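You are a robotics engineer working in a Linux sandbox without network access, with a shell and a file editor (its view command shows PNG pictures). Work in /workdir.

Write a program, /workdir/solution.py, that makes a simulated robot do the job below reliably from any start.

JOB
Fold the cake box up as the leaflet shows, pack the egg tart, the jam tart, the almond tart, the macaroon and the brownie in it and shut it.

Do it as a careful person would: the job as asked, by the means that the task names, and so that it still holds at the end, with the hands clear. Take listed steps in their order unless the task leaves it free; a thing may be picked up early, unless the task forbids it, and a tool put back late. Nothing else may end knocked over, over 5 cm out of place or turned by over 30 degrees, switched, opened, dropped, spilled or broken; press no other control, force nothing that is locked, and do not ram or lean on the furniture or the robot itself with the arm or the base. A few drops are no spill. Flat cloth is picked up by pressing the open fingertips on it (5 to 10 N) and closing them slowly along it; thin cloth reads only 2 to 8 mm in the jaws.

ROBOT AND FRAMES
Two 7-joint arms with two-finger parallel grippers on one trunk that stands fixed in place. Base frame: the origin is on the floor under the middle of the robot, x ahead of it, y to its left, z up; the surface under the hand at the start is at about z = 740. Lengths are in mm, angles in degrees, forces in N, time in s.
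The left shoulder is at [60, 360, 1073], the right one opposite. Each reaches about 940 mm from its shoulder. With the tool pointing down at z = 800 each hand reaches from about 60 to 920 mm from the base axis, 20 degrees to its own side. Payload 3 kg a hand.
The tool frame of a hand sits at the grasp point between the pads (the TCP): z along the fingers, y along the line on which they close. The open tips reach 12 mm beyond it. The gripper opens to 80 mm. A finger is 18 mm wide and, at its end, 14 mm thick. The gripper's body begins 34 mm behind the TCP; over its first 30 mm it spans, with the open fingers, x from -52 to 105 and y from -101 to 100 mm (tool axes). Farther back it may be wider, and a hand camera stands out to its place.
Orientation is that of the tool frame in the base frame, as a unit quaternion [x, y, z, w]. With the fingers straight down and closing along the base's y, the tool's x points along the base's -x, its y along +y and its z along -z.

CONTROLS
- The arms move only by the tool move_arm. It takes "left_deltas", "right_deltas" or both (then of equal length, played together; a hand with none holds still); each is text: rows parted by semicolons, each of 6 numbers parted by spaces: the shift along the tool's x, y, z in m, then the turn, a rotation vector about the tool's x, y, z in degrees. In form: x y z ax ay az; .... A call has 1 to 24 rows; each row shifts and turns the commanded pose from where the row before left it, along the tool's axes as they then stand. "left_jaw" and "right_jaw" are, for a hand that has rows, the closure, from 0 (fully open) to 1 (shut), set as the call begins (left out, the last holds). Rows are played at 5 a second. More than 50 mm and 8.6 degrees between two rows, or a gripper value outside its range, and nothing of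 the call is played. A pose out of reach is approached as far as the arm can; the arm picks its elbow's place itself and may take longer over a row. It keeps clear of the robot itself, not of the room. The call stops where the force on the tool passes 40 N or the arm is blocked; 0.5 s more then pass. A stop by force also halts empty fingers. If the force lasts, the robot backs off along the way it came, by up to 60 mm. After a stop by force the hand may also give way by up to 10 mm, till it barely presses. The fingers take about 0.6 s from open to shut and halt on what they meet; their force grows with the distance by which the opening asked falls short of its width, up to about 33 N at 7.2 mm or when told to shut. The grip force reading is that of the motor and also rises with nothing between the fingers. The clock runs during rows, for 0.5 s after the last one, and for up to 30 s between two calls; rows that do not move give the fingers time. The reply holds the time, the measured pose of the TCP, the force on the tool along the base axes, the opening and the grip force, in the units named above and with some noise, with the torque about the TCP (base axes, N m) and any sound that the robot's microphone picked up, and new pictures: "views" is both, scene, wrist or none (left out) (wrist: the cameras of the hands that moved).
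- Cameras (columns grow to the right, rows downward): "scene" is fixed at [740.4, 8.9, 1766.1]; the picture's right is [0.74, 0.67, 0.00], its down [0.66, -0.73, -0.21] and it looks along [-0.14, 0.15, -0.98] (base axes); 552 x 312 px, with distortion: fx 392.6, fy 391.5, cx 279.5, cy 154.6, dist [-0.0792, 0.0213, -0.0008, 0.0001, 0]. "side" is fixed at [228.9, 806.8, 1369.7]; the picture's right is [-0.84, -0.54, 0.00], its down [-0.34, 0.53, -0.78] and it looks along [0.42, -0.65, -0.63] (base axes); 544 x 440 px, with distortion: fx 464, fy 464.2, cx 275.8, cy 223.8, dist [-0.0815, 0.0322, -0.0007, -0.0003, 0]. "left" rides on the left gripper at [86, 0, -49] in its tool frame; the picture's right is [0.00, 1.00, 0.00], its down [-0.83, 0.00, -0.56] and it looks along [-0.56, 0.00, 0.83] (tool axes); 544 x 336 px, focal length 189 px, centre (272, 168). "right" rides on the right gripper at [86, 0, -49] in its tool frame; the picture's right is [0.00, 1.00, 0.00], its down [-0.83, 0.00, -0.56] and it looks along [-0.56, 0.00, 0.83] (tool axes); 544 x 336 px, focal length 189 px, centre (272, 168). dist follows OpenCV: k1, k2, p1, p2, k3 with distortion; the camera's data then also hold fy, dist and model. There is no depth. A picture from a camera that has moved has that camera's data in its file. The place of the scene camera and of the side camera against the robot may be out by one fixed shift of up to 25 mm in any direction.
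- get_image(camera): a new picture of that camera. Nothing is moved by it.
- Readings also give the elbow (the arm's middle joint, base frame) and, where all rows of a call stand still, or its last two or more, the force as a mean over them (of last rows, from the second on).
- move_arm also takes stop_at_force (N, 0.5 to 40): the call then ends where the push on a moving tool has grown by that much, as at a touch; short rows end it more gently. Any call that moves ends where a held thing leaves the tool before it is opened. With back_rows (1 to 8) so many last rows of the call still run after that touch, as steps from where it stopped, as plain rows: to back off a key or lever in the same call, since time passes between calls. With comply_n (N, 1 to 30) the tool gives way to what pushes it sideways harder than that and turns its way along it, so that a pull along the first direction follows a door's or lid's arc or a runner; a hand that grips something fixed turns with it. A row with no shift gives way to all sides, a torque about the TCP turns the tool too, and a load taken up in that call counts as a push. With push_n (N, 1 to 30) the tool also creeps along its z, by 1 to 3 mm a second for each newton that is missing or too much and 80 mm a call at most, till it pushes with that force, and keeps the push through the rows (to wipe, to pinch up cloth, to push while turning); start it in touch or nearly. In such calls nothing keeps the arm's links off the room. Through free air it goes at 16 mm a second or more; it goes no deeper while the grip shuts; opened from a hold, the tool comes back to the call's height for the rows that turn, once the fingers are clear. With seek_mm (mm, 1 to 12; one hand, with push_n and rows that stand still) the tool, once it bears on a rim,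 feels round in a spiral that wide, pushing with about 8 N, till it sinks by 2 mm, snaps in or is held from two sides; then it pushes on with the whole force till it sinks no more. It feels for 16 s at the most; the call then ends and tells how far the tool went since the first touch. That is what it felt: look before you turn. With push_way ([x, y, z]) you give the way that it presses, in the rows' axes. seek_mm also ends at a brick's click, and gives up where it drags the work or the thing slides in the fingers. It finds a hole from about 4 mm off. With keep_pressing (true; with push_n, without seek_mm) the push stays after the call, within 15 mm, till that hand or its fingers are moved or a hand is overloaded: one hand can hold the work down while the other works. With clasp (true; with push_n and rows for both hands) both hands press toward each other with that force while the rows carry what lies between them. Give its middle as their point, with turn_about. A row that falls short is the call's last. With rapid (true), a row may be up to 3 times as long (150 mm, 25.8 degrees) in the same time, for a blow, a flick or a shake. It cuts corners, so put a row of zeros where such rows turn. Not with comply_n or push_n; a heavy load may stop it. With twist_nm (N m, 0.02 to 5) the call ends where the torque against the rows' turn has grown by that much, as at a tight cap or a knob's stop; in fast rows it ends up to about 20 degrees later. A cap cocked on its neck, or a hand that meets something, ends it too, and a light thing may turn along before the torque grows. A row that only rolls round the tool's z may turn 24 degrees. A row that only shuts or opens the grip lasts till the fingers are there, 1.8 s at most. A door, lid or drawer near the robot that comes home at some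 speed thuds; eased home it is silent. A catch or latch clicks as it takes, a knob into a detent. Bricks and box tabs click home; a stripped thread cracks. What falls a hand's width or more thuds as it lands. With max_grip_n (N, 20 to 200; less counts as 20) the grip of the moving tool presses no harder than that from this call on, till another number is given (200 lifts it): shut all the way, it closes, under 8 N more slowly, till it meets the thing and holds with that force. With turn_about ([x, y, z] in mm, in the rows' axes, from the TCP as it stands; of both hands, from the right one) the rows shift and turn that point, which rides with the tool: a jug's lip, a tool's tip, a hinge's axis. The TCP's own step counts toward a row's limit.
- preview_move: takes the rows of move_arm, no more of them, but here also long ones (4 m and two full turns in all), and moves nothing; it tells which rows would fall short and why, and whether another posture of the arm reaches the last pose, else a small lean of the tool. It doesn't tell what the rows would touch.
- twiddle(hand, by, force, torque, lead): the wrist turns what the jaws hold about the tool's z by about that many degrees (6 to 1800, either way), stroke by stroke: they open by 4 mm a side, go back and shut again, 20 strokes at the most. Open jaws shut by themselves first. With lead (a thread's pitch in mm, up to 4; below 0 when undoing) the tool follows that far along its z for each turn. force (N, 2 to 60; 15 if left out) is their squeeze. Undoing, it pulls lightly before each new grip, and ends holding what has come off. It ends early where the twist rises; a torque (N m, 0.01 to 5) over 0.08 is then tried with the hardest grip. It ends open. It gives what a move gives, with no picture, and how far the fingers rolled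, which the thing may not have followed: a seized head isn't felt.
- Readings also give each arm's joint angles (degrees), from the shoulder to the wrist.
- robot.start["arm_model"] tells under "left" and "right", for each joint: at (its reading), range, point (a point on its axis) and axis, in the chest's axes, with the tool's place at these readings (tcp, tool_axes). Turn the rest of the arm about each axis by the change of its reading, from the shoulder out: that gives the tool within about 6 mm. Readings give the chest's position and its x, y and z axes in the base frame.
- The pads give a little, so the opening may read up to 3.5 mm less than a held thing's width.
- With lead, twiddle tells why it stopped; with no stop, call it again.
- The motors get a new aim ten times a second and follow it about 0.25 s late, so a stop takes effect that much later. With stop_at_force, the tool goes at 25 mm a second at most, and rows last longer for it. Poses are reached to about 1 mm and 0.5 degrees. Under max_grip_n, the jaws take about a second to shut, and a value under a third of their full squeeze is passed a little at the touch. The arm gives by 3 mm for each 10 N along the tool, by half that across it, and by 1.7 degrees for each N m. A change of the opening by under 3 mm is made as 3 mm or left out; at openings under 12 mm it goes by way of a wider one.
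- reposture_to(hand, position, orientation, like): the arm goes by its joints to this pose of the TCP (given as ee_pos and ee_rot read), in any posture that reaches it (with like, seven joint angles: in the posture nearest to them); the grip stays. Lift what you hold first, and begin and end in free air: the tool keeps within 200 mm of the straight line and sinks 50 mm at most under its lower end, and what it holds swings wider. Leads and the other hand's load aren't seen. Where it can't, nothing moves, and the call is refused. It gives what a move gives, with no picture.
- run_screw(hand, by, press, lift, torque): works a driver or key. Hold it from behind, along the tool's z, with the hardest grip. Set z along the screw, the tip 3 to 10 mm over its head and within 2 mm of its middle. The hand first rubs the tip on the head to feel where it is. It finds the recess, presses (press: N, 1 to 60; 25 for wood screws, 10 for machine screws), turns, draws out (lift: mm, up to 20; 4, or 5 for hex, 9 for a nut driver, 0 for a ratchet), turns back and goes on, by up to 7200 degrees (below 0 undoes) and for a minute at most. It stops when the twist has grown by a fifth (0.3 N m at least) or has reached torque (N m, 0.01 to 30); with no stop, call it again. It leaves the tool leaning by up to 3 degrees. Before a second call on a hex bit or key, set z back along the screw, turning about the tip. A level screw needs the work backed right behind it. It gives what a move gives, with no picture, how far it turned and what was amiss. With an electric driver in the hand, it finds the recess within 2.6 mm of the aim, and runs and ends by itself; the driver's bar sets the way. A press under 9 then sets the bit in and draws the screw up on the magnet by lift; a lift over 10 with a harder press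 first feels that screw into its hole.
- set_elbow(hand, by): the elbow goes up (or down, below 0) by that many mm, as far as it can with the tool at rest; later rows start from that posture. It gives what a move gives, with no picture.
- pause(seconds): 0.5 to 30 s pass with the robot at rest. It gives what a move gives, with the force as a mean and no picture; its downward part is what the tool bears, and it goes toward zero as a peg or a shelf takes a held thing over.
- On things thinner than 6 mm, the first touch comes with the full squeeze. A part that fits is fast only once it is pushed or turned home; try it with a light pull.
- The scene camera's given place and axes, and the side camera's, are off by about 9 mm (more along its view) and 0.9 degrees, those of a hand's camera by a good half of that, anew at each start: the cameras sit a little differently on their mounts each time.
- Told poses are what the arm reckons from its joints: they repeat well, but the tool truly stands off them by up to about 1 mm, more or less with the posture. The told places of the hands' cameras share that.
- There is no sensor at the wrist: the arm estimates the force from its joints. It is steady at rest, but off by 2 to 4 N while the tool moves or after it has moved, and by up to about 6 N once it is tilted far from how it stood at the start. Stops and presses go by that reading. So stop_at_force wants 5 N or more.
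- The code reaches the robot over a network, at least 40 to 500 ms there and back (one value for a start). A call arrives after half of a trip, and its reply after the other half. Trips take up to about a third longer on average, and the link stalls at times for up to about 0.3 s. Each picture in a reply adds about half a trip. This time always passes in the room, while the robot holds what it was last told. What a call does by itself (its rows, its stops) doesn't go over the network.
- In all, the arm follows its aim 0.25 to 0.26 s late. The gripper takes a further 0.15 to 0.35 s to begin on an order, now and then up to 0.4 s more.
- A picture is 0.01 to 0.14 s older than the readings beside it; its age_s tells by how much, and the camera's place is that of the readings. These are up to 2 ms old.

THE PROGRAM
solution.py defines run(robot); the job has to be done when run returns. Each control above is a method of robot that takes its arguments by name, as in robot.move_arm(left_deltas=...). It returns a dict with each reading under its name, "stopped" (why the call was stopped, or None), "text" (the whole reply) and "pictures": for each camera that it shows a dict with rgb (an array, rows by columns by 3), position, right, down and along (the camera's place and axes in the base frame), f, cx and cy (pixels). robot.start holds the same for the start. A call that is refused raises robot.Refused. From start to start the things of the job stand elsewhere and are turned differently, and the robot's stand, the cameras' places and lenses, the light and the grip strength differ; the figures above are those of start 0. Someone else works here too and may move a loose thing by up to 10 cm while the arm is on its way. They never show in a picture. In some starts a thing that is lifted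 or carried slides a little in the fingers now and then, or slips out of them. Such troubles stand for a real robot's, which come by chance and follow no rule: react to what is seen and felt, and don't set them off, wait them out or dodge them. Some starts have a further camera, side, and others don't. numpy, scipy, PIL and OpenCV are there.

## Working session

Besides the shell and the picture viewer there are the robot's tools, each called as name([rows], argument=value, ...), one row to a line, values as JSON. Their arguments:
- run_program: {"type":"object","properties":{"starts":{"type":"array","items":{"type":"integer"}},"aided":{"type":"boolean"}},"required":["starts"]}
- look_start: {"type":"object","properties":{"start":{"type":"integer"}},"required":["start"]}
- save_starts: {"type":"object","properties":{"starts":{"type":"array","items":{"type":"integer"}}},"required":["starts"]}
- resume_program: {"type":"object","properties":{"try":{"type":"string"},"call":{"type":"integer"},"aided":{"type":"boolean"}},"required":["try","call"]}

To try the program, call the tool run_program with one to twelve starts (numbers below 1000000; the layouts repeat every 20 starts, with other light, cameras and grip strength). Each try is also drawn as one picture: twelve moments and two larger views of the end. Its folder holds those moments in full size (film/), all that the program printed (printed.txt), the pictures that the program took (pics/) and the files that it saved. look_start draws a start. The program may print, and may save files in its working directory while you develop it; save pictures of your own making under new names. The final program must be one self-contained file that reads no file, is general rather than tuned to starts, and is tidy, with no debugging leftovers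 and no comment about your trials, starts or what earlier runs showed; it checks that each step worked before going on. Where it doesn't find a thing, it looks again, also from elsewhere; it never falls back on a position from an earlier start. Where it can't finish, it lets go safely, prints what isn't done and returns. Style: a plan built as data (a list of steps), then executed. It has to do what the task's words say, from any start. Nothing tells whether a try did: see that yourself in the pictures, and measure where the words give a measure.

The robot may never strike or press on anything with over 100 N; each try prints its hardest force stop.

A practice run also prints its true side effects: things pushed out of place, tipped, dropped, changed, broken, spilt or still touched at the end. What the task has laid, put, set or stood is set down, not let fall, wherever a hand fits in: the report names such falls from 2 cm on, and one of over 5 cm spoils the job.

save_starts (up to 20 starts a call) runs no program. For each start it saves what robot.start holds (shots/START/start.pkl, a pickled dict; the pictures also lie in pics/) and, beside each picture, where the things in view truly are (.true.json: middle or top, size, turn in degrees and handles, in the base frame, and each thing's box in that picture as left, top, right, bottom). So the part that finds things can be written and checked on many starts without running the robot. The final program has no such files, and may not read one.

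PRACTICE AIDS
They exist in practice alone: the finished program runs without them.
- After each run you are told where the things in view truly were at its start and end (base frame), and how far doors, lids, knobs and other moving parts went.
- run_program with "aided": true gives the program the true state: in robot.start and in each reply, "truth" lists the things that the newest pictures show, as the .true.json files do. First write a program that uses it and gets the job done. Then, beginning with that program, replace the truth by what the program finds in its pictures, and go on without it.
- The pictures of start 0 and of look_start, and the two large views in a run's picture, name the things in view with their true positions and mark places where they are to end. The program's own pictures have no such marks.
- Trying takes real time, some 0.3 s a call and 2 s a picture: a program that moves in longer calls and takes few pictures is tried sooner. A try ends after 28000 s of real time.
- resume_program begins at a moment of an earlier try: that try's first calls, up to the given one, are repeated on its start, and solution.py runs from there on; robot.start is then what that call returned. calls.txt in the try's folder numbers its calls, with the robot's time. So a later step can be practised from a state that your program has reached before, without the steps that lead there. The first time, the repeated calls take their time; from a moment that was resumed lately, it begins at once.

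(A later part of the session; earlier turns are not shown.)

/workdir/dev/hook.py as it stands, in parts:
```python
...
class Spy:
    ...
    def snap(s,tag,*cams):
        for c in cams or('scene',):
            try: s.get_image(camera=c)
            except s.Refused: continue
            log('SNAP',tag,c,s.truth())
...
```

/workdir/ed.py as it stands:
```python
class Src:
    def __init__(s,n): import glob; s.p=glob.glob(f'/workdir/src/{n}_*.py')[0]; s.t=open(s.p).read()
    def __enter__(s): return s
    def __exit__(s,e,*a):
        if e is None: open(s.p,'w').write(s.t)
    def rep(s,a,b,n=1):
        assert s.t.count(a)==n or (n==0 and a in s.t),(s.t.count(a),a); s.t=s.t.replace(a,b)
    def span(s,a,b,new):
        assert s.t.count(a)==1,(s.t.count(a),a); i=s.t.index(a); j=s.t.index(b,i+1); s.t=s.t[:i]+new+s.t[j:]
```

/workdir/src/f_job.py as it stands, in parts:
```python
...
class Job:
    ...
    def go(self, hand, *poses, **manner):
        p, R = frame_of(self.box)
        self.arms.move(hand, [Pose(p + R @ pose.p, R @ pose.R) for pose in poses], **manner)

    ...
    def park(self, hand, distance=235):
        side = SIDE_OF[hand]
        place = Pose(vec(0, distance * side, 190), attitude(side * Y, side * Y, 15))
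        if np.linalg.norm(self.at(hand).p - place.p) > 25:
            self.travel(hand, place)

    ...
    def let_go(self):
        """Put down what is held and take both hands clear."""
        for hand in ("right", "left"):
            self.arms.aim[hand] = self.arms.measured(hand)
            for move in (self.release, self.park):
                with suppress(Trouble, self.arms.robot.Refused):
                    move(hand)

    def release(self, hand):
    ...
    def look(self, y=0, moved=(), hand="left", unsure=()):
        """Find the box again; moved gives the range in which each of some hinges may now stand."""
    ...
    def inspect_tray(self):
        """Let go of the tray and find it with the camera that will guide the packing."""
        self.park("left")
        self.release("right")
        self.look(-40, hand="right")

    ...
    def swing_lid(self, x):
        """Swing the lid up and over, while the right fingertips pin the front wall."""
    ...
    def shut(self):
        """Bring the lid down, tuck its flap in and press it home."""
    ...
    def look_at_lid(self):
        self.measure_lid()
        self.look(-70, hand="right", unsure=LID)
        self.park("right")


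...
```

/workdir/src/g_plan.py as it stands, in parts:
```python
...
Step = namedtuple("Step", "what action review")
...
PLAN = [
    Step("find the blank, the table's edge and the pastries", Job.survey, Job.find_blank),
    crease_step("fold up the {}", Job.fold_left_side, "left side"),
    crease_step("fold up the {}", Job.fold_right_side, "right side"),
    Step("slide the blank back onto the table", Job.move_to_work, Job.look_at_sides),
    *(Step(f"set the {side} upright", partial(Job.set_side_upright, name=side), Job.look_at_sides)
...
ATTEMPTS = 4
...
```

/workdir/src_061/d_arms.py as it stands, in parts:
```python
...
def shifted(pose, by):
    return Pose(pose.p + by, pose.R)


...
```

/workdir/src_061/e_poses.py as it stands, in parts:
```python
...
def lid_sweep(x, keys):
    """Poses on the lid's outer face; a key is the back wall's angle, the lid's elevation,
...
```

```bash
cd /workdir && python3 - <<'E'
from ed import Src
with Src('c') as s:
    s.rep('(-43, 5, 160)','(-42, 9, 160)'); s.rep('(40, 14, 203)','(41, 8, 203)'); s.rep('(-6, 53, 278)','(0, 53, 270)')
    s.rep('(-28, -49, 248)','(-33, -46, 240)'); s.rep('(32, -44, 240)','(33, -46, 270)')
with Src('f') as s:
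    s.span('''    def inspect_tray(self):''','''    # ------------------------------------------------------------ the pastries''','''    def inspect_tray(self):
        self.park("left")
        self.release("right")
        self.park("right")
        self.look(-20)
        self.park("left")

''')
    s.rep("self.pastries[name]) > 7:","self.pastries[name]) > 11:")
    s.rep("step=3, touch=18)","step=3, touch=12)")
    s.span('''        # Near its hinge, the push on the lid''','''        self.go("right", shifted(pin, 3 * Z)''','''        # The push moves down to the lid's hinge, so that the back wall is upright before the wings enter.
        self.go("left", *lid_sweep(x, SWING))
''')
    s.rep('''def carried_by(hinge):''','''SWING = [(14, 14, 155, 70), (25, 38, 152, 66), (32, 70, 148, 66), (34, 92, 140, 70), (36, 99, 100, 70),
         (44, 103, 60, 68), (57, 109, 32, 62), (72, 118, 14, 55), (86, 128, 10, 52), (90, 136, 25, 50),
         (90, 145, 60, 46), (90, 155, 110, 44)]


def carried_by(hinge):''')
E
cat > dev/wswing.py <<'E'
WATCH=(); WATCHCAM=('scene',)
_ls=lid_sweep
def _swing(job):
    spy=job.arms.robot; go=job.go
    def slow(hand,*poses,**k):
        if hand=='left' and len(poses)>30:
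            for i in range(0,len(poses),5): go(hand,*poses[i:i+5],**k); spy.snap('','side')
        else: go(hand,*poses,**k)
    job.go=slow
    job.swing_lid(-12); spy.snap('swung','side')
    job.let_go(); spy.snap('let go','side','scene')
    job.look_at_lid()
    job.shut(); spy.snap('end','side')
PLAN[23]=Step("swing experiment",_swing,Job.let_go); ATTEMPTS=1
E
./build from=063_start2:23 exp=wswing
```

```text
resume 063_start2 call 535
```

resume_program(try="063_start2", call=535, aided=true)

```text
start 2: the program ran to its end; ended at 1082 s after 40 calls; force stops 2, the hardest at 45 N; side effects: none; picture: runs/064_start2/film.png
truly, at the start (base frame, mm): cake box middle [520.0, 210.0, 741.0], turned -7.0 degrees; egg tart middle [499.0, -38.0, 761.0], turned -91.0 degrees; cake box inside top [520.0, 211.0, 743.0], turned -7.0 degrees; jam tart middle [497.0, -122.0, 761.0], turned -87.0 degrees; almond tart middle [584.0, -39.0, 761.0], turned -83.0 degrees; macaroon middle [582.0, -123.0, 762.0], turned -79.0 degrees; brownie middle [668.0, -82.0, 761.0], turned -75.0 degrees; cake box right side middle [630.0, 196.0, 741.0], turned to 0.0 degrees (shut 90.0, open 0.0); cake box back wall middle [535.0, 325.0, 741.0], turned to -0.0 degrees (shut 90.0, open 0.0); cake box right back ear middle [644.0, 310.0, 741.0], turned to 0.0 degrees (shut 90.0, open 0.0); blue saucer middle [670.0, -300.0, 758.0], turned -90.0 degrees; cake box front wall middle [505.0, 95.0, 741.0], turned to -0.0 degrees (shut 90.0, open 0.0); cake box left side middle [410.0, 224.0, 741.0], turned to 0.0 degrees (shut 90.0, open 0.0); cake box right front ear middle [614.0, 79.0, 741.0], turned to -0.0 degrees (shut 90.0, open 0.0); cake box left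 back ear middle [425.0, 338.0, 741.0], turned to 0.0 degrees (shut 90.0, open 0.0); cake box wall top middle [502.0, 68.0, 741.0], turned to -0.0 degrees (shut 90.0, open 0.0)
truly, at the end (base frame, mm): cake box middle [514.0, 114.0, 741.0], turned 0.0 degrees; egg tart middle [471.0, 116.0, 754.0], turned -81.0 degrees; cake box inside top [514.0, 116.0, 743.0], turned 0.0 degrees; jam tart middle [556.0, 125.0, 754.0], turned -83.0 degrees; almond tart middle [507.0, 164.0, 754.0], turned -84.0 degrees; macaroon middle [488.0, 64.0, 755.0], turned -80.0 degrees; brownie middle [547.0, 68.0, 754.0], turned -29.0 degrees; cake box lid flap middle [512.0, 326.0, 933.0], turned to 69.4 degrees (shut 90.0, open 0.0); cake box lid middle [512.0, 290.0, 846.0], turned to 14.5 degrees (shut 90.0, open 0.0); cake box right lid wing middle [594.0, 277.0, 859.0], turned to 92.0 degrees (shut 90.0, open 0.0); cake box left lid wing middle [432.0, 275.0, 859.0], turned to 93.6 degrees (shut 90.0, open 0.0); cake box wall top middle [514.0, 26.0, 790.0], turned to 82.0 degrees (shut 90.0, open 0.0); brown pastry board middle [583.0, -81.0, 745.0], turned -91.0 degrees; cake box front wall middle [514.0, 23.0, 766.0], turned to 89.5 degrees (shut 90.0, open 0.0); cake box inner wall middle [514.0, 30.0, 767.0], turned to 97.1 degrees (shut 90.0, open 0.0); cake box right front ear middle [572.0, 26.0, 766.0], turned to 89.6 degrees (shut 90.0, open 0.0)
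truly, parts that move: cake box right side turns from 90 (shut) to 0 (open) degrees: 0 at the start, 0 to 143.1 on the way, 88.9 at the end; cake box back wall turns from 90 (shut) to 0 (open) degrees: -0 at the start, -0.2 to 91.5 on the way, 43.1 at the end; cake box right back ear turns from 90 (shut) to 0 (open) degrees: 0 at the start, -11.2 to 172 on the way, 90.5 at the end; cake box front wall turns from 90 (shut) to 0 (open) degrees: -0 at the start, -0 to 90.8 on the way, 89.5 at the end; cake box left side turns from 90 (shut) to 0 (open) degrees: 0 at the start, 0 to 145.4 on the way, 89.3 at the end; cake box right front ear turns from 90 (shut) to 0 (open) degrees: -0 at the start, -11.1 to 158 on the way, 89.6 at the end; cake box left back ear turns from 90 (shut) to 0 (open) degrees: 0 at the start, -16.1 to 170.6 on the way, 89.5 at the end; cake box wall top turns from 90 (shut) to 0 (open) degrees: -0 at the start, -0 to 97.9 on the way, 82 at the end
Could not swing experiment: the left arm stopped: stopped in row 5 (left hand): the force on the tool passed its limit at 45 N (the readings are from after the stop); the commanded pose is now the measured one
FAILED at step 23 call 575
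```

```bash
cd /workdir && ./lg 064_start2 23 170 | sed 's/\(LF\|RF\|LS\|LW\|RW\|WT\|IW\|FW\|LB\|RB\)=[0-9]* *//g' | sed -n 12,40p
```

```text
 546 t1035 r slow:1639<swing_lid:1425 n24 p[-23.7 -86.7 114. ] F[0.8 -3.2 0.9] o60/0 
 547 t1037 r slow:1639<swing_lid:1425 n6 p[-11.9 -95.7 71.2] F[-0.5 -2.8 0.6] o60/0 
 548 t1040 r slow:1639<bear_down:796<swing_lid:1426 n11 p[-13. -96.6 62.2] F[-0.8 -4.1 20.4] o60/0 
 549 t1042 l slow:1638<swing_lid:1428<_swing:1641 n5 p[-11.9 291.2 79.4] F[1.8 0.5 0.4] o0/19 
[513.0, 130.0, 742.0] 0.0 LID=1 FL=69 
 551 t1044 l slow:1638<swing_lid:1428<_swing:1641 n5 p[-13. 266.4 119.5] F[1.1 0.6 -0.3] o0/18 
[513.0, 130.0, 742.0] 0.0 LID=2 FL=69 
 553 t1046 l slow:1638<swing_lid:1428<_swing:1641 n5 p[-12.8 228.5 153.1] F[1.3 1.6 1. ] o0/19 
[513.0, 130.0, 742.0] 0.0 LID=4 FL=69 
 555 t1049 l slow:1638<swing_lid:1428<_swing:1641 n5 p[-12.8 181.8 173. ] F[2.2 0.4 1.3] o0/19 
[513.0, 130.0, 742.0] 0.0 LID=6 FL=69 
 557 t1051 l slow:1638<swing_lid:1428<_swing:1641 n5 p[-11.9 139.6 164.6] F[1.6 0.9 1.5] o0/18 
[513.0, 130.0, 742.0] 0.0 LID=8 FL=69 
 559 t1053 l slow:1638<swing_lid:1428<_swing:1641 n5 p[-12.6 129.1 123.8] F[0.7 2.1 0.7] o0/19 
[513.0, 130.0, 742.0] 0.0 BW=77 LID=7 
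 561 t1055 l slow:1638<swing_lid:1428<_swing:1641 n5 p[-12. 122.7 85.4] F[2.7 0.8 0.5] o0/18 
[513.0, 130.0, 742.0] 0.0 BW=80 LID=6 
 563 t1058 l slow:1638<swing_lid:1428<_swing:1641 n5 p[-12. 108.9 67.5] F[1. 2.8 0.8] o0/19 
[513.0, 130.0, 742.0] 0.0 BW=90 LID=6 
 565 t1060 l slow:1638<swing_lid:1428<_swing:1641 n5 p[-11.2 92.8 77.2] F[1.5 15.3 3.8] o0/19 
[513.0, 129.0, 747.0] 0.0 tilt4 BW=92 LID=36 
 567 t1062 l slow:1638<swing_lid:1428<_swing:1641 n5 p[-9.2 78.5 94.5] F[-0.2 1.7 1.7] o0/0 STOP stopped in row 5 (left hand): the force on the tool passed its limit at 4
PRINT Could not swing experiment: the left arm stopped: stopped in row 5 (left hand): the force on the tool passed its limit at 45 N (the readings are from after the stop
 568 t1063 r slow:1639<release:854<let_go:840 n1 p[-8.6 -107.8 62.7] F[-0.1 -5.5 4.6] o80/0 
 569 t1065 r slow:1639<release:855<let_go:840 n6 p[-10. -171.6 90.8] F[0.9 0.4 0.2] o80/0 
 570 t1071 r slow:1639<park:786 n24 p[-0.3 -225.7 177.8] F[0.3 -0.6 -1.7] o80/0 
 571 t1072 r slow:1639<park:786 n4 p[1. -234.3 188.9] F[1.7 -1.8 1.1] o80/0 
 572 t1073 l slow:1639<release:854<let_go:840 n1 p[-9. 80.1 94.8] F[1. 1.9 1.6] o0/0 
 573 t1075 l slow:1639<release:855<let_go:840 n6 p[-10.7 130.1 143.8] F[0.8 -0.2 1.2] o0/0 
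```

```bash
cd /workdir && ls && wc -l src/*.py && cat src/f_job.py
```

```text
build
dev
ed.py
kin.py
lg
log.txt
mk
mock.py
mock2.py
pics
runs
shots
sm
solution.py
src
src_059
src_060
src_061
start0
tmp
tools.py
vt.py
   52 src/a_head.py
  280 src/b_model.py
  161 src/c_scene.py
  106 src/d_arms.py
  108 src/e_poses.py
  775 src/f_job.py
   53 src/g_plan.py
 1535 total

# ---------------------------------------------------------------- the job

PLACE = {"x": 8, "y": 8, "yaw": 3}
SPRUNG = dict(zip(FRONT, (50.0, 53.0, 15.0)))
LOCKED = dict(zip(FRONT + SIDES + EARS[:2], (89.0, 82.0, 98.0, 90.0, 90.0, 90.0, 90.0)))
SPRING_BACK = 0.575
# From the box's middle to the nearest pastry: for the flat blank, for a hand at its front, for the tray
BLANK_GAP, WORK_GAP, PACK_GAP = 275, 300, 170

# crease: (how far it is bent at first, how far at most, lowest, wanted and highest angle of rest)
Bend = namedtuple("Bend", "first most low wanted high")
BENDS = {
    **dict.fromkeys(SIDES, Bend(162, 168, 81, 85, 97)),
    **dict.fromkeys(["left front ear", "right front ear"], Bend(163, 182, 77, 83, 100)),
    **dict.fromkeys(["left back ear", "right back ear"], Bend(176, 186, 84, 88, 100)),
    **dict.fromkeys(["left lid wing", "right lid wing"], Bend(162, 176, 89, 94, 110)),
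    "lid flap": Bend(120, 150, 60, 68, 85),
}

# After work on a crease: where along the box to look, and the ranges of the hinges that have moved
LYING = {"back wall": (0, 24), "lid": (0, 24)}
SIGHTS = {
    "left side": (0, {"left side": (0, 110)}),
    "right side": (0, {"left side": (60, 110), "right side": (0, 110)}),
    **{ear: (0, {ear: (0, 120)}) for ear in EARS},
    "back wall": (210, {"back wall": (0, 60), "lid": (0, 48)}),
    **{name: (FOLDS[name].hinge[1] - 25, {**LYING, name: (0, 120)}) for name in LID[2:]},
}


SWING = [(14, 14, 155, 70), (25, 38, 152, 66), (32, 70, 148, 66), (34, 92, 140, 70), (36, 99, 100, 70),
         (44, 103, 60, 68), (57, 109, 32, 62), (72, 118, 14, 55), (86, 128, 10, 52), (90, 136, 25, 50),
         (90, 145, 60, 46), (90, 155, 110, 44)]


def carried_by(hinge):
    """The panels that turn with a hinge."""
    return [hinge] + [name for child in HINGES if MODEL[child].parent == hinge
                      for name in carried_by(child)]


class Job:
    def __init__(self, robot):
        self.arms = Arms(robot)
        self.box = dict.fromkeys(["yaw", *HINGES, *MOUNT["left"], *MOUNT["right"]], 0.0)
        self.box.update(zip("xy", np.mean([aim.p for aim in self.arms.aim.values()], axis=0)), z=TABLE)
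        self.edge = self.board_side = None
        self.pastries = {}  # the foot point of each pastry that is not yet packed
        self.packed = {}
        self.bent = {}  # how far each crease was last bent
        self.locked = False
        self.pinching = {}  # for a hand that holds a wall: its height when the box is on the table
        self.taken_from = None  # the right hand's pose when it gripped the pastry that it holds

    # ------------------------------------------------------------ moving in the box frame

    def go(self, hand, *poses, **manner):
        p, R = frame_of(self.box)
        self.arms.move(hand, [Pose(p + R @ pose.p, R @ pose.R) for pose in poses], **manner)

    def in_box_frame(self, pose):
        p, R = frame_of(self.box)
        return Pose(R.T @ (pose.p - p), R.T @ pose.R)

    def at(self, hand):
        return self.in_box_frame(self.arms.aim[hand])

    def travel(self, hand, pose, opening=None):
        """Go to the pose over the top of the tray."""
        over = [at_height(each, CLEAR_HEIGHT) for each in (self.at(hand), pose)
                if each.p[2] < CLEAR_HEIGHT]
        self.go(hand, *over, pose, opening=opening)

    def park(self, hand, distance=235):
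        side = SIDE_OF[hand]
        place = Pose(vec(0, distance * side, 190), attitude(side * Y, side * Y, 15))
        if np.linalg.norm(self.at(hand).p - place.p) > 25:
            self.travel(hand, place)

    def pressed(self, hand, pose, depth):
        """The pose that presses straight down, at about 2 N a mm, as the arm gives."""
        outward = unit((pose.p - self.in_box_frame(Pose(SHOULDER[hand], pose.R)).p) * (1, 1, 0))
        return shifted(pose, -depth * (Z + 0.25 * outward))

    def bear_down(self, hand, pose):
        """Come slowly to press on something; the jolt of the first touch may stop the arm once."""
        try:
            self.go(hand, pose, step=1.6, swivel=2)
        except Trouble:
            self.go(hand, pose, step=0.8, swivel=1)

    def pinch(self, hand, side, y, lean=20):
        """Take hold of a side wall from above."""
        toward = SIDE_OF[hand] * Y
        grip = Pose(vec(side * 86.5, y, PINCH_HEIGHT), attitude(toward, toward, lean))
        self.travel(hand, drawn_back(grip, 45), opening=54)
        self.go(hand, grip, step=12)
        self.pinching[hand] = PINCH_HEIGHT
        self.go(hand, grip, grip, grip, grip, opening=0)

    def heave(self, hand, height):
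        """Hold the pinched wall this far above the table; below 0, press it down."""
        if height <= 0 and self.at(hand).p[2] > self.pinching[hand] + 3:
            self.set_down(hand, self.at(hand))
        self.go(hand, at_height(self.at(hand), self.pinching[hand] + height), step=6)

    def set_down(self, hand, grip):
        """Lower the pinched box; it meets the table early if it has slid in the fingers."""
        self.go(hand, at_height(grip, self.pinching[hand]), step=5, swivel=2, touch=14)
        self.pinching[hand] = self.at(hand).p[2]
        if self.arms.reply["stopped"]:
            self.go(hand, at_height(grip, self.pinching[hand]), step=5, swivel=2)

    def slide(self, hand, x, y, yaw=0):
        """Slide the box by its pinched wall."""
        self.heave(hand, 1)
        grip = self.at(hand)
        self.box.update(x=x, y=y, yaw=yaw)
        self.go(hand, grip, step=10, swivel=2)

    def unpinch(self, hand):
        del self.pinching[hand]
        self.go(hand, self.at(hand), opening=40)
        self.go(hand, drawn_back(self.at(hand), 60), step=20)

    def let_go(self):
        """Put down what is held and take both hands clear."""
        for hand in ("right", "left"):
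            self.arms.aim[hand] = self.arms.measured(hand)
            for move in (self.release, self.park):
                with suppress(Trouble, self.arms.robot.Refused):
                    move(hand)

    def release(self, hand):
        if hand in self.pinching:
            with suppress(Trouble):
                self.heave(hand, 0)
            self.unpinch(hand)
        elif hand == "right" and self.taken_from:
            place, self.taken_from = self.taken_from, None
            self.travel(hand, shifted(place, 30 * Z))
            self.go(hand, place, step=9)
            self.release(hand)
        elif self.at(hand).p[2] < CLEAR_HEIGHT:
            opening = self.arms.opening(hand)
            self.go(hand, self.at(hand), opening=min(opening + 20, 80) if opening > 10 else None)
            self.go(hand, drawn_back(self.at(hand), 70), step=12)

    # ------------------------------------------------------------ looking

    def picture(self, hand, x, y, z, camera=-X):
        self.travel(hand, Pose(vec(x, y, z), attitude(camera)))
        view = self.arms.view(hand)
        self.arms.aim[hand] = self.arms.measured(hand)
        return view

    def look(self, y=0, moved=(), hand="left", unsure=()):
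        """Find the box again; moved gives the range in which each of some hinges may now stand."""
        loose = {name for hinge in moved for name in carried_by(hinge)}
        known = [name for name in PANELS if name not in unsure]
        steady = card([name for name in known if name not in loose])
        nearest = vec(max(-45, 395 - self.box["x"]), y, self.headroom(y))
        for offset in (vec(0, 0, 0), vec(-30, 20 * SIDE_OF[hand], 70), vec(20, 0, 110)):
            # One picture cannot tell a steep wall from a shallow one on the same line of sight.
            views = [self.picture(hand, *(nearest + offset + x * X)) for x in (0, 100)[:1 + bool(moved)]]
            for lost in (False, True):
                box = dict(self.box)
                if lost:
                    search_place(box, views[0], steady, 120, 30)
                fit(box, views, steady, PLACE, (10, 6, 3, 2))
                for hinges in self.search_order(moved):
                    ranges = {h: np.arange(moved[h][0], moved[h][1] + 1, 3.0 * len(hinges))
                              for h in hinges}
                    search_values(box, views, card(carried_by(hinges[0])), ranges, 1.5 * len(hinges))
                bent = {h: 4 for h in HINGES
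                        if (box[h] != 0 or h in moved) and not (self.locked and h in LOCKED)}
                fit(box, views, card(known), {**PLACE, **bent}, (5, 3, 2, 2))
                if agreement(box, views, card(known), least=100) > 0.6:
                    self.box = box
                    return views[0]
        raise Trouble("the box is not to be made out")

    def look_at(self, name):
        self.look(*SIGHTS[name])

    def look_at_sides(self):
        self.look(0, dict.fromkeys(SIDES, (30, 110)))

    @staticmethod
    def search_order(moved):
        """The moved hinges in groups: the back wall and the lid are searched together."""
        pair = ("back wall", "lid") if {"back wall", "lid"} <= set(moved) else ()
        return [pair] * bool(pair) + [(hinge,) for hinge in moved if hinge not in pair]

    def headroom(self, y):
        """A height for the looking hand that is clear of the lid."""
        frames = panel_frames(self.box)
        points = np.vstack([frames[name].p + MODEL[name].points @ frames[name].R.T for name in LID])
        points = (points - frame_of(self.box).p) @ frame_of(self.box).R
        return max(165, np.max(points[np.abs(points[:, 1] - y) < 150, 2], initial=0) + 50)

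    def find_blank(self):
        """Find the flat blank under the left hand, or else from further places."""
        blank = card(PANELS, outline_only=True)
        for place in (None, vec(480, 230, 1090), vec(600, 100, 1090), vec(450, 60, 1090)):
            if place is not None:
                self.arms.move("left", [Pose(place, attitude(-X))])
            view = self.arms.view("left")
            box = {**self.box, "x": view.tool.p[0] + 60, "y": view.tool.p[1] - 60, "yaw": 0.0}
            search_place(box, view, card(PANELS), 240, 40)
            fit(box, [view], blank, {**PLACE, **mount_errors("left")}, (12, 8, 4, 2))
            if agreement(box, [view], blank, least=100) > 0.6:
                self.box.update({key: box[key] for key in PLACE})
                return
        raise Trouble("the blank is not to be seen")

    def survey(self):
        """Calibrate both hand cameras on the blank; find the table's edge and the pastries."""
        self.find_blank()
        self.park("right")
        left = [self.picture("left", *place) for place in
                ((-40, 150, 230, Y), (-60, 80, 230, -X), (-40, 30, 230, -Y))]
        self.park("left")
        right = [self.picture("right", *place) for place in ((-70, -170, 210, -Y), (-80, -160, 190, -X))]
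        blank = card(PANELS, outline_only=True)
        fit(self.box, left + right, blank, {**PLACE, **mount_errors("left"), **mount_errors("right")},
            (16, 12, 8, 4, 2, 2))
        if min(agreement(self.box, views, blank) for views in (left, right)) < 0.65:
            raise Trouble("the pictures of the blank do not agree")
        self.edge = find_table_edge(self.box, left[::2])
        self.find_board()
        self.park("right")

    def find_board(self):
        for x, y, z in ((-130, -260, 270), (-220, -260, 300), (-30, -260, 270), (-130, -380, 300)):
            place = vec(self.box["x"] + x, self.box["y"] + y, TABLE + z)
            self.travel("right", self.in_box_frame(Pose(place, attitude(-X))))
            around = vec(place[0] + 90, place[1], BOARD)
            found = find_pastries(self.box, self.arms.view("right"), PASTRIES, around, 240)
            if len(found) > len(self.pastries):
                self.pastries = {name: frame_of(pastry).p for name, pastry in found.items()}
            if len(found) == len(PASTRIES):
                break
        if len(self.pastries) < 3:
            raise Trouble("the pastries are not to be seen")
        middle = np.mean(list(self.pastries.values()), axis=0)
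        self.pastries = {name: self.pastries.get(name, middle) for name in PASTRIES}
        self.board_side = max(foot[1] for foot in self.pastries.values())

    # ------------------------------------------------------------ creases

    def next_bend(self, name):
        """How far to bend this crease now, or None if it rests where it should."""
        bend, rest = BENDS[name], self.box[name]
        if rest > bend.high:
            raise Trouble(f"the {name} stands at {rest:.0f} degrees")
        if rest >= bend.low:
            return None
        if rest < 0.65 * bend.wanted or name not in self.bent:
            return bend.first
        return min(self.bent[name] + (bend.wanted - rest) / SPRING_BACK, bend.most)

    def stand_fork(self, hand, fold, lean, opening, depth):
        lever = (opening / 2 + FINGER * (lean > 0)) * cos(lean) - TIP * sin(lean)
        return self.pressed(hand, fork(fold, lean + 0.0032 * depth * lever, opening), depth)

    def drive_over(self, hand, fold, start, top):
        """With the fork standing and wide open, bend the flap to the top angle and let it back."""
        lean_now, opening = fork_setting(fold, start)[0], 80
        for angle in (*np.arange(start, top), top):
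            lean, wanted = fork_setting(fold, angle)
            if opening - wanted >= 3.3 or abs(lean - lean_now) > 3 or angle == top:
                lean_now, opening = lean, wanted if opening - wanted >= 3.1 else opening
                self.go(hand, self.stand_fork(hand, fold, lean, opening, 8.5),
                        opening=opening, step=8, swivel=4)
        self.go(hand, self.stand_fork(hand, fold, lean_now, opening, 4), step=3)
        for angle in np.linspace(top, SPRING_BACK * top - 14, 5)[1:]:
            lean, opening = fork_setting(fold, angle)
            self.go(hand, self.stand_fork(hand, fold, lean, opening, 4), opening=opening, step=12)
        self.go(hand, *(shifted(self.at(hand), z * Z) for z in (4, 8, 14, 30, 55, 80)))

    def lift_hooked(self, hand, fold, top):
        """The outer finger is under the flap's edge: stand the fork up and bend the flap."""
        self.go(hand, hook(fold, fold.hinge - (fold.length - 8.5) * fold.inward + 23 * Z, -10),
                step=3, swivel=3)
        self.bear_down(hand, self.stand_fork(hand, fold, -2, 80, 8))
        self.drive_over(hand, fold, fold.leans[0][0] + 3, top)

    def bend_further(self, name, top):
        """Come down astride a flap that already stands, and bend it further."""
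        fold = FOLDS[name]
        start = max(self.box[name] - 12, 45)
        lean = fork_setting(fold, start)[0]
< truncated lines 327-509 >
... = True
            self.box.update(LOCKED)
        return view

    def move_to_pastries(self):
        place = self.place(PACK_GAP)
        self.park("right", 235 + self.box["y"] - place[1])
        self.pinch("left", -1, 35)
        self.slide("left", *place)
        self.unpinch("left")
        self.look_at_front()
        self.check_place(place)

    def lock_front(self):
        """Press the inner wall down and squeeze it against the front wall: the tabs click in."""
        wall, elevation = SPRUNG["front wall"], sum(SPRUNG.values())
        self.park("right")
        # Held upright, the side wall stops the front wall before it can lever the ears inward.
        self.pinch("left", -1, 62, lean=30)
        self.heave("left", -6)
        y, z = on_inner_wall(wall, elevation)
        self.travel("right", astride_front(y - 8, z + 40, 54), opening=54)
        self.go("right", astride_front(y - 8, z + 6, 54), step=15)
        self.go("right", *(astride_front(*on_inner_wall(*stage), 54)
                           for stage in np.linspace((wall, elevation), (87, 190), 6)), step=5)
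        for dip in (22, 35, 47, 58, 68, 78):
            y, z = -84.8 + 39.5 * cos(dip - 2), 49.5 - 39.5 * sin(dip - 2)
            self.go("right", astride_front(y, z, y + 93.5), opening=y + 93.5, step=3)
        self.go("right", *[astride_front(-83, 12, 8)] * 3, opening=0)
        for _ in range(4):
            # The tabs scrape over the base: rocking the hand eases them along.
            if self.arms.opening("right") > 12.5:
                self.go("right", astride_front(-94, 15, 0), step=2)
                self.go("right", astride_front(-88.3, 10, 0), step=2)
        for depth in (6, 9, 12):
            # The palm presses on the wall's top while the jaws move the tabs over their slots.
            home = self.pressed("right", astride_front(-88.3, 7, 0), depth)
            self.go("right", self.at("right"), self.at("right"), opening=16)
            self.go("right", home, step=3)
            self.go("right", home, home, home, home, opening=0)
            if self.arms.clicks >= 2:
                break
        self.go("right", home, home, opening=30)
        self.go("right", astride_front(-88.3, 12, 0), astride_front(-88.3, 70, 0), step=15)
        self.park("right")
        self.unpinch("left")
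        self.look_at_front()
        if not self.locked or self.arms.clicks < 2:
            raise Trouble("the tabs are not in their slots")

    # ------------------------------------------------------------ the back wall and the lid

    def hold_tray(self):
        if self.pinching.get("right", 0) > PINCH_HEIGHT + 4:
            self.unpinch("right")
        if "right" not in self.pinching:
            self.park("left")
            self.pinch("right", -1, -25)
            self.heave("right", -5)

    def raise_back(self, name):
        """Lift the tray, set it down with the lid on the left fingers, and sweep the lid up."""
        if self.box[name] > 20:
            return
        self.hold_tray()
        entry = tips_at(vec(-50, 341, 9), attitude(-Y, Y, 50))
        self.travel("left", shifted(entry, vec(0, 42, 30)), opening=0)
        self.heave("right", 54)
        self.go("left", shifted(entry, vec(0, 25, 5)), entry, step=9)
        self.heave("right", -6)
        self.go("left", *lid_sweep(-50, [
            (2, 4, 195, 50), (18, 33, 192, 55), (28, 66, 188, 62), (28, 92, 175, 70),
            (32, 97, 110, 70), (42, 102, 60, 68), (56, 108, 32, 62), (72, 118, 14, 55),
            (84, 120, 0, 50), (91, 100, -6, 50), (70, 100, 10, 60), (45, 90, 60, 70),
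            (35, 75, 170, 70), (20, 35, 235, 60)]))
        self.go("left", shifted(self.at("left"), 110 * Z))
        self.box.update({name: 36.0, "lid": 22.0})
        self.look_at(name)
        if self.box[name] < 15:
            raise Trouble("the back wall is not up")

    def hook_lid_flap(self, name, top):
        """Hook a wing or the flap while the lid is in the air, then fold it with the lid pinned."""
        fold = FOLDS[name]
        rim = fold.hinge - fold.length * fold.inward
        roll = 11 if name == "left lid wing" else 0  # the wrist cannot lean far toward the robot
        under = hook(fold, rim + 8 * fold.inward + 22 * Z, roll - 25)
        way, foot = [shifted(under, -22 * fold.inward)], fold.hinge + 26 * fold.inward
        wall, elevation = self.box["back wall"], self.box["back wall"] + self.box["lid"]
        lying = inside_lid(foot, wall, elevation)[2] < 42
        if not lying:
            low = np.degrees(np.arcsin(35 / (foot - BACK_HINGE)[1]))
            way = [shifted(way[0], inside_lid(foot, *stage) - inside_lid(foot, low, low))
                   for stage in np.linspace((wall + 9, elevation + 17), (low, low), 11)]
        self.travel("left", shifted(way[0], 60 * Z), opening=80)
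        if lying:
            self.heave("right", 0)
            grip = self.at("right")
            self.go("right", shifted(swung(grip, rim, Y, roll), 40 * Z), step=6, swivel=2)
        self.go("left", *way, step=12)
        self.go("left", under, step=5)
        if lying:
            self.set_down("right", grip)
            self.heave("right", -5)
        self.lift_hooked("left", fold, top)

    def fold_lid_flap(self, name):
        def bend(top):
            self.hold_tray()
            if self.box[name] < 45:
                self.hook_lid_flap(name, top)
            else:
                self.bend_further(name, top)
            self.box.update({"back wall": 2.0, "lid": 4.0, name: SPRING_BACK * top})
            self.look_at(name)
        self.settle(name, bend)

    def inspect_tray(self):
        self.park("left")
        self.release("right")
        self.park("right")
        self.look(-20)
        self.park("left")

    # ------------------------------------------------------------ the pastries

    def over(self, foot, camera, height):
        """The right hand above a pastry; it leans a little where the arm is stretched."""
        back = (SHOULDER["right"] - foot) * (1, 1, 0)
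        lean = np.clip((np.linalg.norm(back) - 778) / 3.2, 0, 15)
        return Pose(foot + (GRIP_HEIGHT + height) * Z, attitude(heading(camera), unit(back), lean))

    def from_middle(self, point):
        """How far the point is from the tray's middle, toward the nearest wall."""
        return np.abs(self.in_box_frame(Pose(point, np.eye(3))).p[:2]).max()

    def spot(self, name, view, around, span):
        """The pastry in this view, standing on the board, on the table or in the box."""
        pastry = find_pastries(self.box, view, [name], around, span).get(name)
        if pastry:
            fit(pastry, [view], outline(name), {"x": 8, "y": 8, "z": 6, "yaw": 5}, (3, 2, 2))
            level = (TABLE + 2 * HALF_CARD if self.from_middle(frame_of(pastry).p) < 80
                     else BOARD if pastry["z"] > TABLE + 3 else TABLE)
            sight = frame_of(pastry).p + PASTRIES[name].height * Z - view.camera(pastry).p
            pastry.update(zip("xyz", frame_of(pastry).p + sight * (level - pastry["z"]) / sight[2]))
            fit(pastry, [view], outline(name), {"x": 5, "y": 5, "yaw": 5}, (3, 2))
        return pastry

    def find_again(self, name):
        """Look for the pastry where it was last seen, then from further off."""
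        last = self.pastries[name]
        for offset, camera, span in (((0, 0, 100), 200, 110), ((0, 0, 200), 250, 200),
                                     ((-70, 90, 220), 180, 240), ((-40, -90, 220), 180, 240)):
            self.travel("right", self.in_box_frame(self.over(last + vec(*offset[:2], 0), camera, offset[2])))
            view = self.arms.view("right")
            found = find_pastries(self.box, view, self.pastries, last, span, self.packed.values())
            self.pastries.update({each: frame_of(pastry).p for each, pastry in found.items()})
            pastry = name in found and self.spot(name, view, self.pastries[name], 9)
            if pastry:
                return pastry
        raise Trouble(f"the {name} is not to be seen")

    def grasp_heading(self, name, pastry):
        """The heading of the camera at which the fingers have the most room."""
        width, slot = PASTRIES[name].width, PASTRIES[name].slot[2] + self.box["yaw"]
        others = [foot for other, foot in {**self.pastries, **self.packed}.items() if other != name]

        def merit(camera):
            fingers = frame_of(pastry).p + np.outer((1, -1), heading(camera + 90)) * (width / 2 + 13)
            gaps = [np.linalg.norm(finger - foot) for finger in fingers for foot in others]
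            gaps += [30 + abs(self.from_middle(finger) - 86.5) for finger in fingers]
            return min(*gaps, 52) - 0.03 * abs(camera - slot)
        if name == "brownie":
            return max((180 + wrap(pastry["yaw"], 90) + turns for turns in (0, 90)), key=merit)
        return max(np.arange(130, 310, 10), key=merit)

    def check_held(self, name, before, tolerance):
        """A pastry that is still held looks as it did before, between the fingers."""
        seen = between_fingers(self.box, self.arms.view("right"), name)
        if difference(before, seen) > tolerance:
            self.taken_from = None
            raise Trouble(f"the {name} is not in the fingers")

    def pick(self, name):
        width, grip = PASTRIES[name].width, PASTRIES[name].grip
        pastry = self.find_again(name)
        for _ in range(4):
            foot, camera = frame_of(pastry).p, self.grasp_heading(name, pastry)
            self.arms.move("right", [self.over(foot, camera, 65)], opening=width + 12)
            self.arms.move("right", [self.over(foot, camera, 42)])
            pastry = self.spot(name, self.arms.view("right"), foot, 45) or self.find_again(name)
            self.pastries[name] = frame_of(pastry).p
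            if np.linalg.norm(self.pastries[name] - foot) < 6:
                break
        else:
            raise Trouble(f"the {name} does not stay in one place")
        foot = self.pastries[name]
        if name == "brownie":
            camera += wrap(pastry["yaw"] - camera, 90)
        self.arms.move("right", [self.over(foot, camera, height) for height in (30, 0)], step=10)
        self.arms.move("right", [self.over(foot, camera, 0)] * 4, opening=grip)
        self.taken_from = self.at("right")
        seen = between_fingers(self.box, self.arms.view("right"), name)
        self.arms.move("right", [self.over(foot, camera, height) for height in (3, 8, 16, 24)])
        self.check_held(name, seen, 0.3)
        return seen

    def pack(self, name):
        width, (x, y, camera) = PASTRIES[name].width, PASTRIES[name].slot
        down = Pose(vec(x, y, 2 * HALF_CARD + GRIP_HEIGHT + 1), attitude(heading(camera)))
        seen = self.pick(name)
        self.go("right", at_height(self.at("right"), 84), step=10)
        self.go("right", at_height(down, 84), step=20, swivel=6)
        self.check_held(name, seen, PASTRIES[name].sheen)
        self.go("right", shifted(down, 35 * Z), down, step=9)
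        self.go("right", down, down, opening=width + 3)
        self.taken_from = None
        self.pastries[name] = frame_of(self.box).p + frame_of(self.box).R @ vec(x, y, 2 * HALF_CARD)
        self.go("right", *(shifted(down, z * Z) for z in (8, 18, 30, 55, 90)))
        pastry = self.spot(name, self.arms.view("right"), self.pastries[name], 30)
        if not pastry or np.linalg.norm(frame_of(pastry).p - self.pastries[name]) > 11:
            raise Trouble(f"the {name} does not stand in its place")
        self.packed[name] = self.pastries.pop(name)

    # ------------------------------------------------------------ shutting

    def prop_lid(self, x):
        """Tip the tray about its front edge and set it down with the lid on the left fingers."""
        self.pinch("right", -1, -25, lean=8)
        grip, entry = self.at("right"), tips_at(vec(x, 290, 42), attitude(-Y, Y, 70))
        self.travel("left", shifted(entry, vec(0, 56, 6)), opening=0)
        self.go("right", swung(grip, vec(0, -93, 0), X, 10.5), step=3, swivel=2)
        self.go("left", entry, step=9)
        self.set_down("right", grip)
        self.unpinch("right")

    def swing_lid(self, x):
        """Swing the lid up and over, while the right fingertips pin the front wall."""
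        self.prop_lid(x)
        R = attitude(Y, -Y, 65)  # lying this low, the hand is out of the flap's way
        pin = tips_at(vec(x, -88.5, 51.5) + 9 * R[:, 0], R)
        self.travel("right", shifted(pin, 8 * Z), opening=60)
        self.bear_down("right", self.pressed("right", pin, 8))
        # The push moves down to the lid's hinge, so that the back wall is upright before the wings enter.
        self.go("left", *lid_sweep(x, SWING))
        self.go("right", shifted(pin, 3 * Z), step=4)
        self.go("right", drawn_back(self.at("right"), 70), step=20)
        self.park("right")

    def tuck_flap(self, x):
        """Push the flap back until the lid comes down without the flap's edge bearing on the wall."""
        R = attitude(-Y, -Y, 30)

        def corner_at(y, z):
            return tips_at(vec(0, y, z) + 9 * R[:, 0], R)
        self.go("right", corner_at(-170, 70), opening=0)
        self.go("left", *lid_sweep(x, [(90, 155, 110, 44), (90, 163, 110, 42)]), opening=0)
        free = self.arms.push("left")
        self.go("right", corner_at(-112, 78))
        self.go("right", corner_at(-100, 78), corner_at(-74, 65), step=4)
        self.go("left", *lid_sweep(x, [(90, 163, 110, 42), (90, 169, 110, 40)]), step=2)
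        for y in (-68, -62, -56):
            if self.arms.push("left") < free + 7:
                break
            self.go("right", *[corner_at(y, 64)] * 2, step=2)
        jammed = self.arms.push("left") > free + 7
        self.go("right", corner_at(-90, 66), step=4)
        self.go("right", corner_at(-170, 90))
        if jammed:
            raise Trouble("the flap does not go in behind the front wall")

    def shut(self):
        """Bring the lid down, tuck its flap in and press it home."""
        x = -12
        if self.box["back wall"] + self.box["lid"] < 120:
            self.swing_lid(x)
        self.tuck_flap(x)
        self.go("left", *lid_sweep(x, [(90, 169, 110, 40), (90, 181, 110, 40)]), step=3, touch=12)
        self.go("left", *(shifted(self.at("left"), z * Z) for z in (3, 6, 12, 25, 50)))
        self.park("right")
        self.measure_lid()
        if self.box["back wall"] + self.box["lid"] < 177:
            raise Trouble("the lid is not shut")

    def measure_lid(self):
        views = [self.picture("left", -45, y, 225) for y in (-55, 55)]
        self.park("left")
        elevation = lid_elevation(self.box, views)
        self.box.update({"back wall": min(elevation, 88), "lid": max(elevation - 88, 0)})

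    def look_at_lid(self):
        self.measure_lid()
        self.look(-70, hand="right", unsure=LID)
        self.park("right")


def mount_errors(hand):
    return dict(zip(MOUNT[hand], (8, 8, 8, 1, 1, 1)))
```

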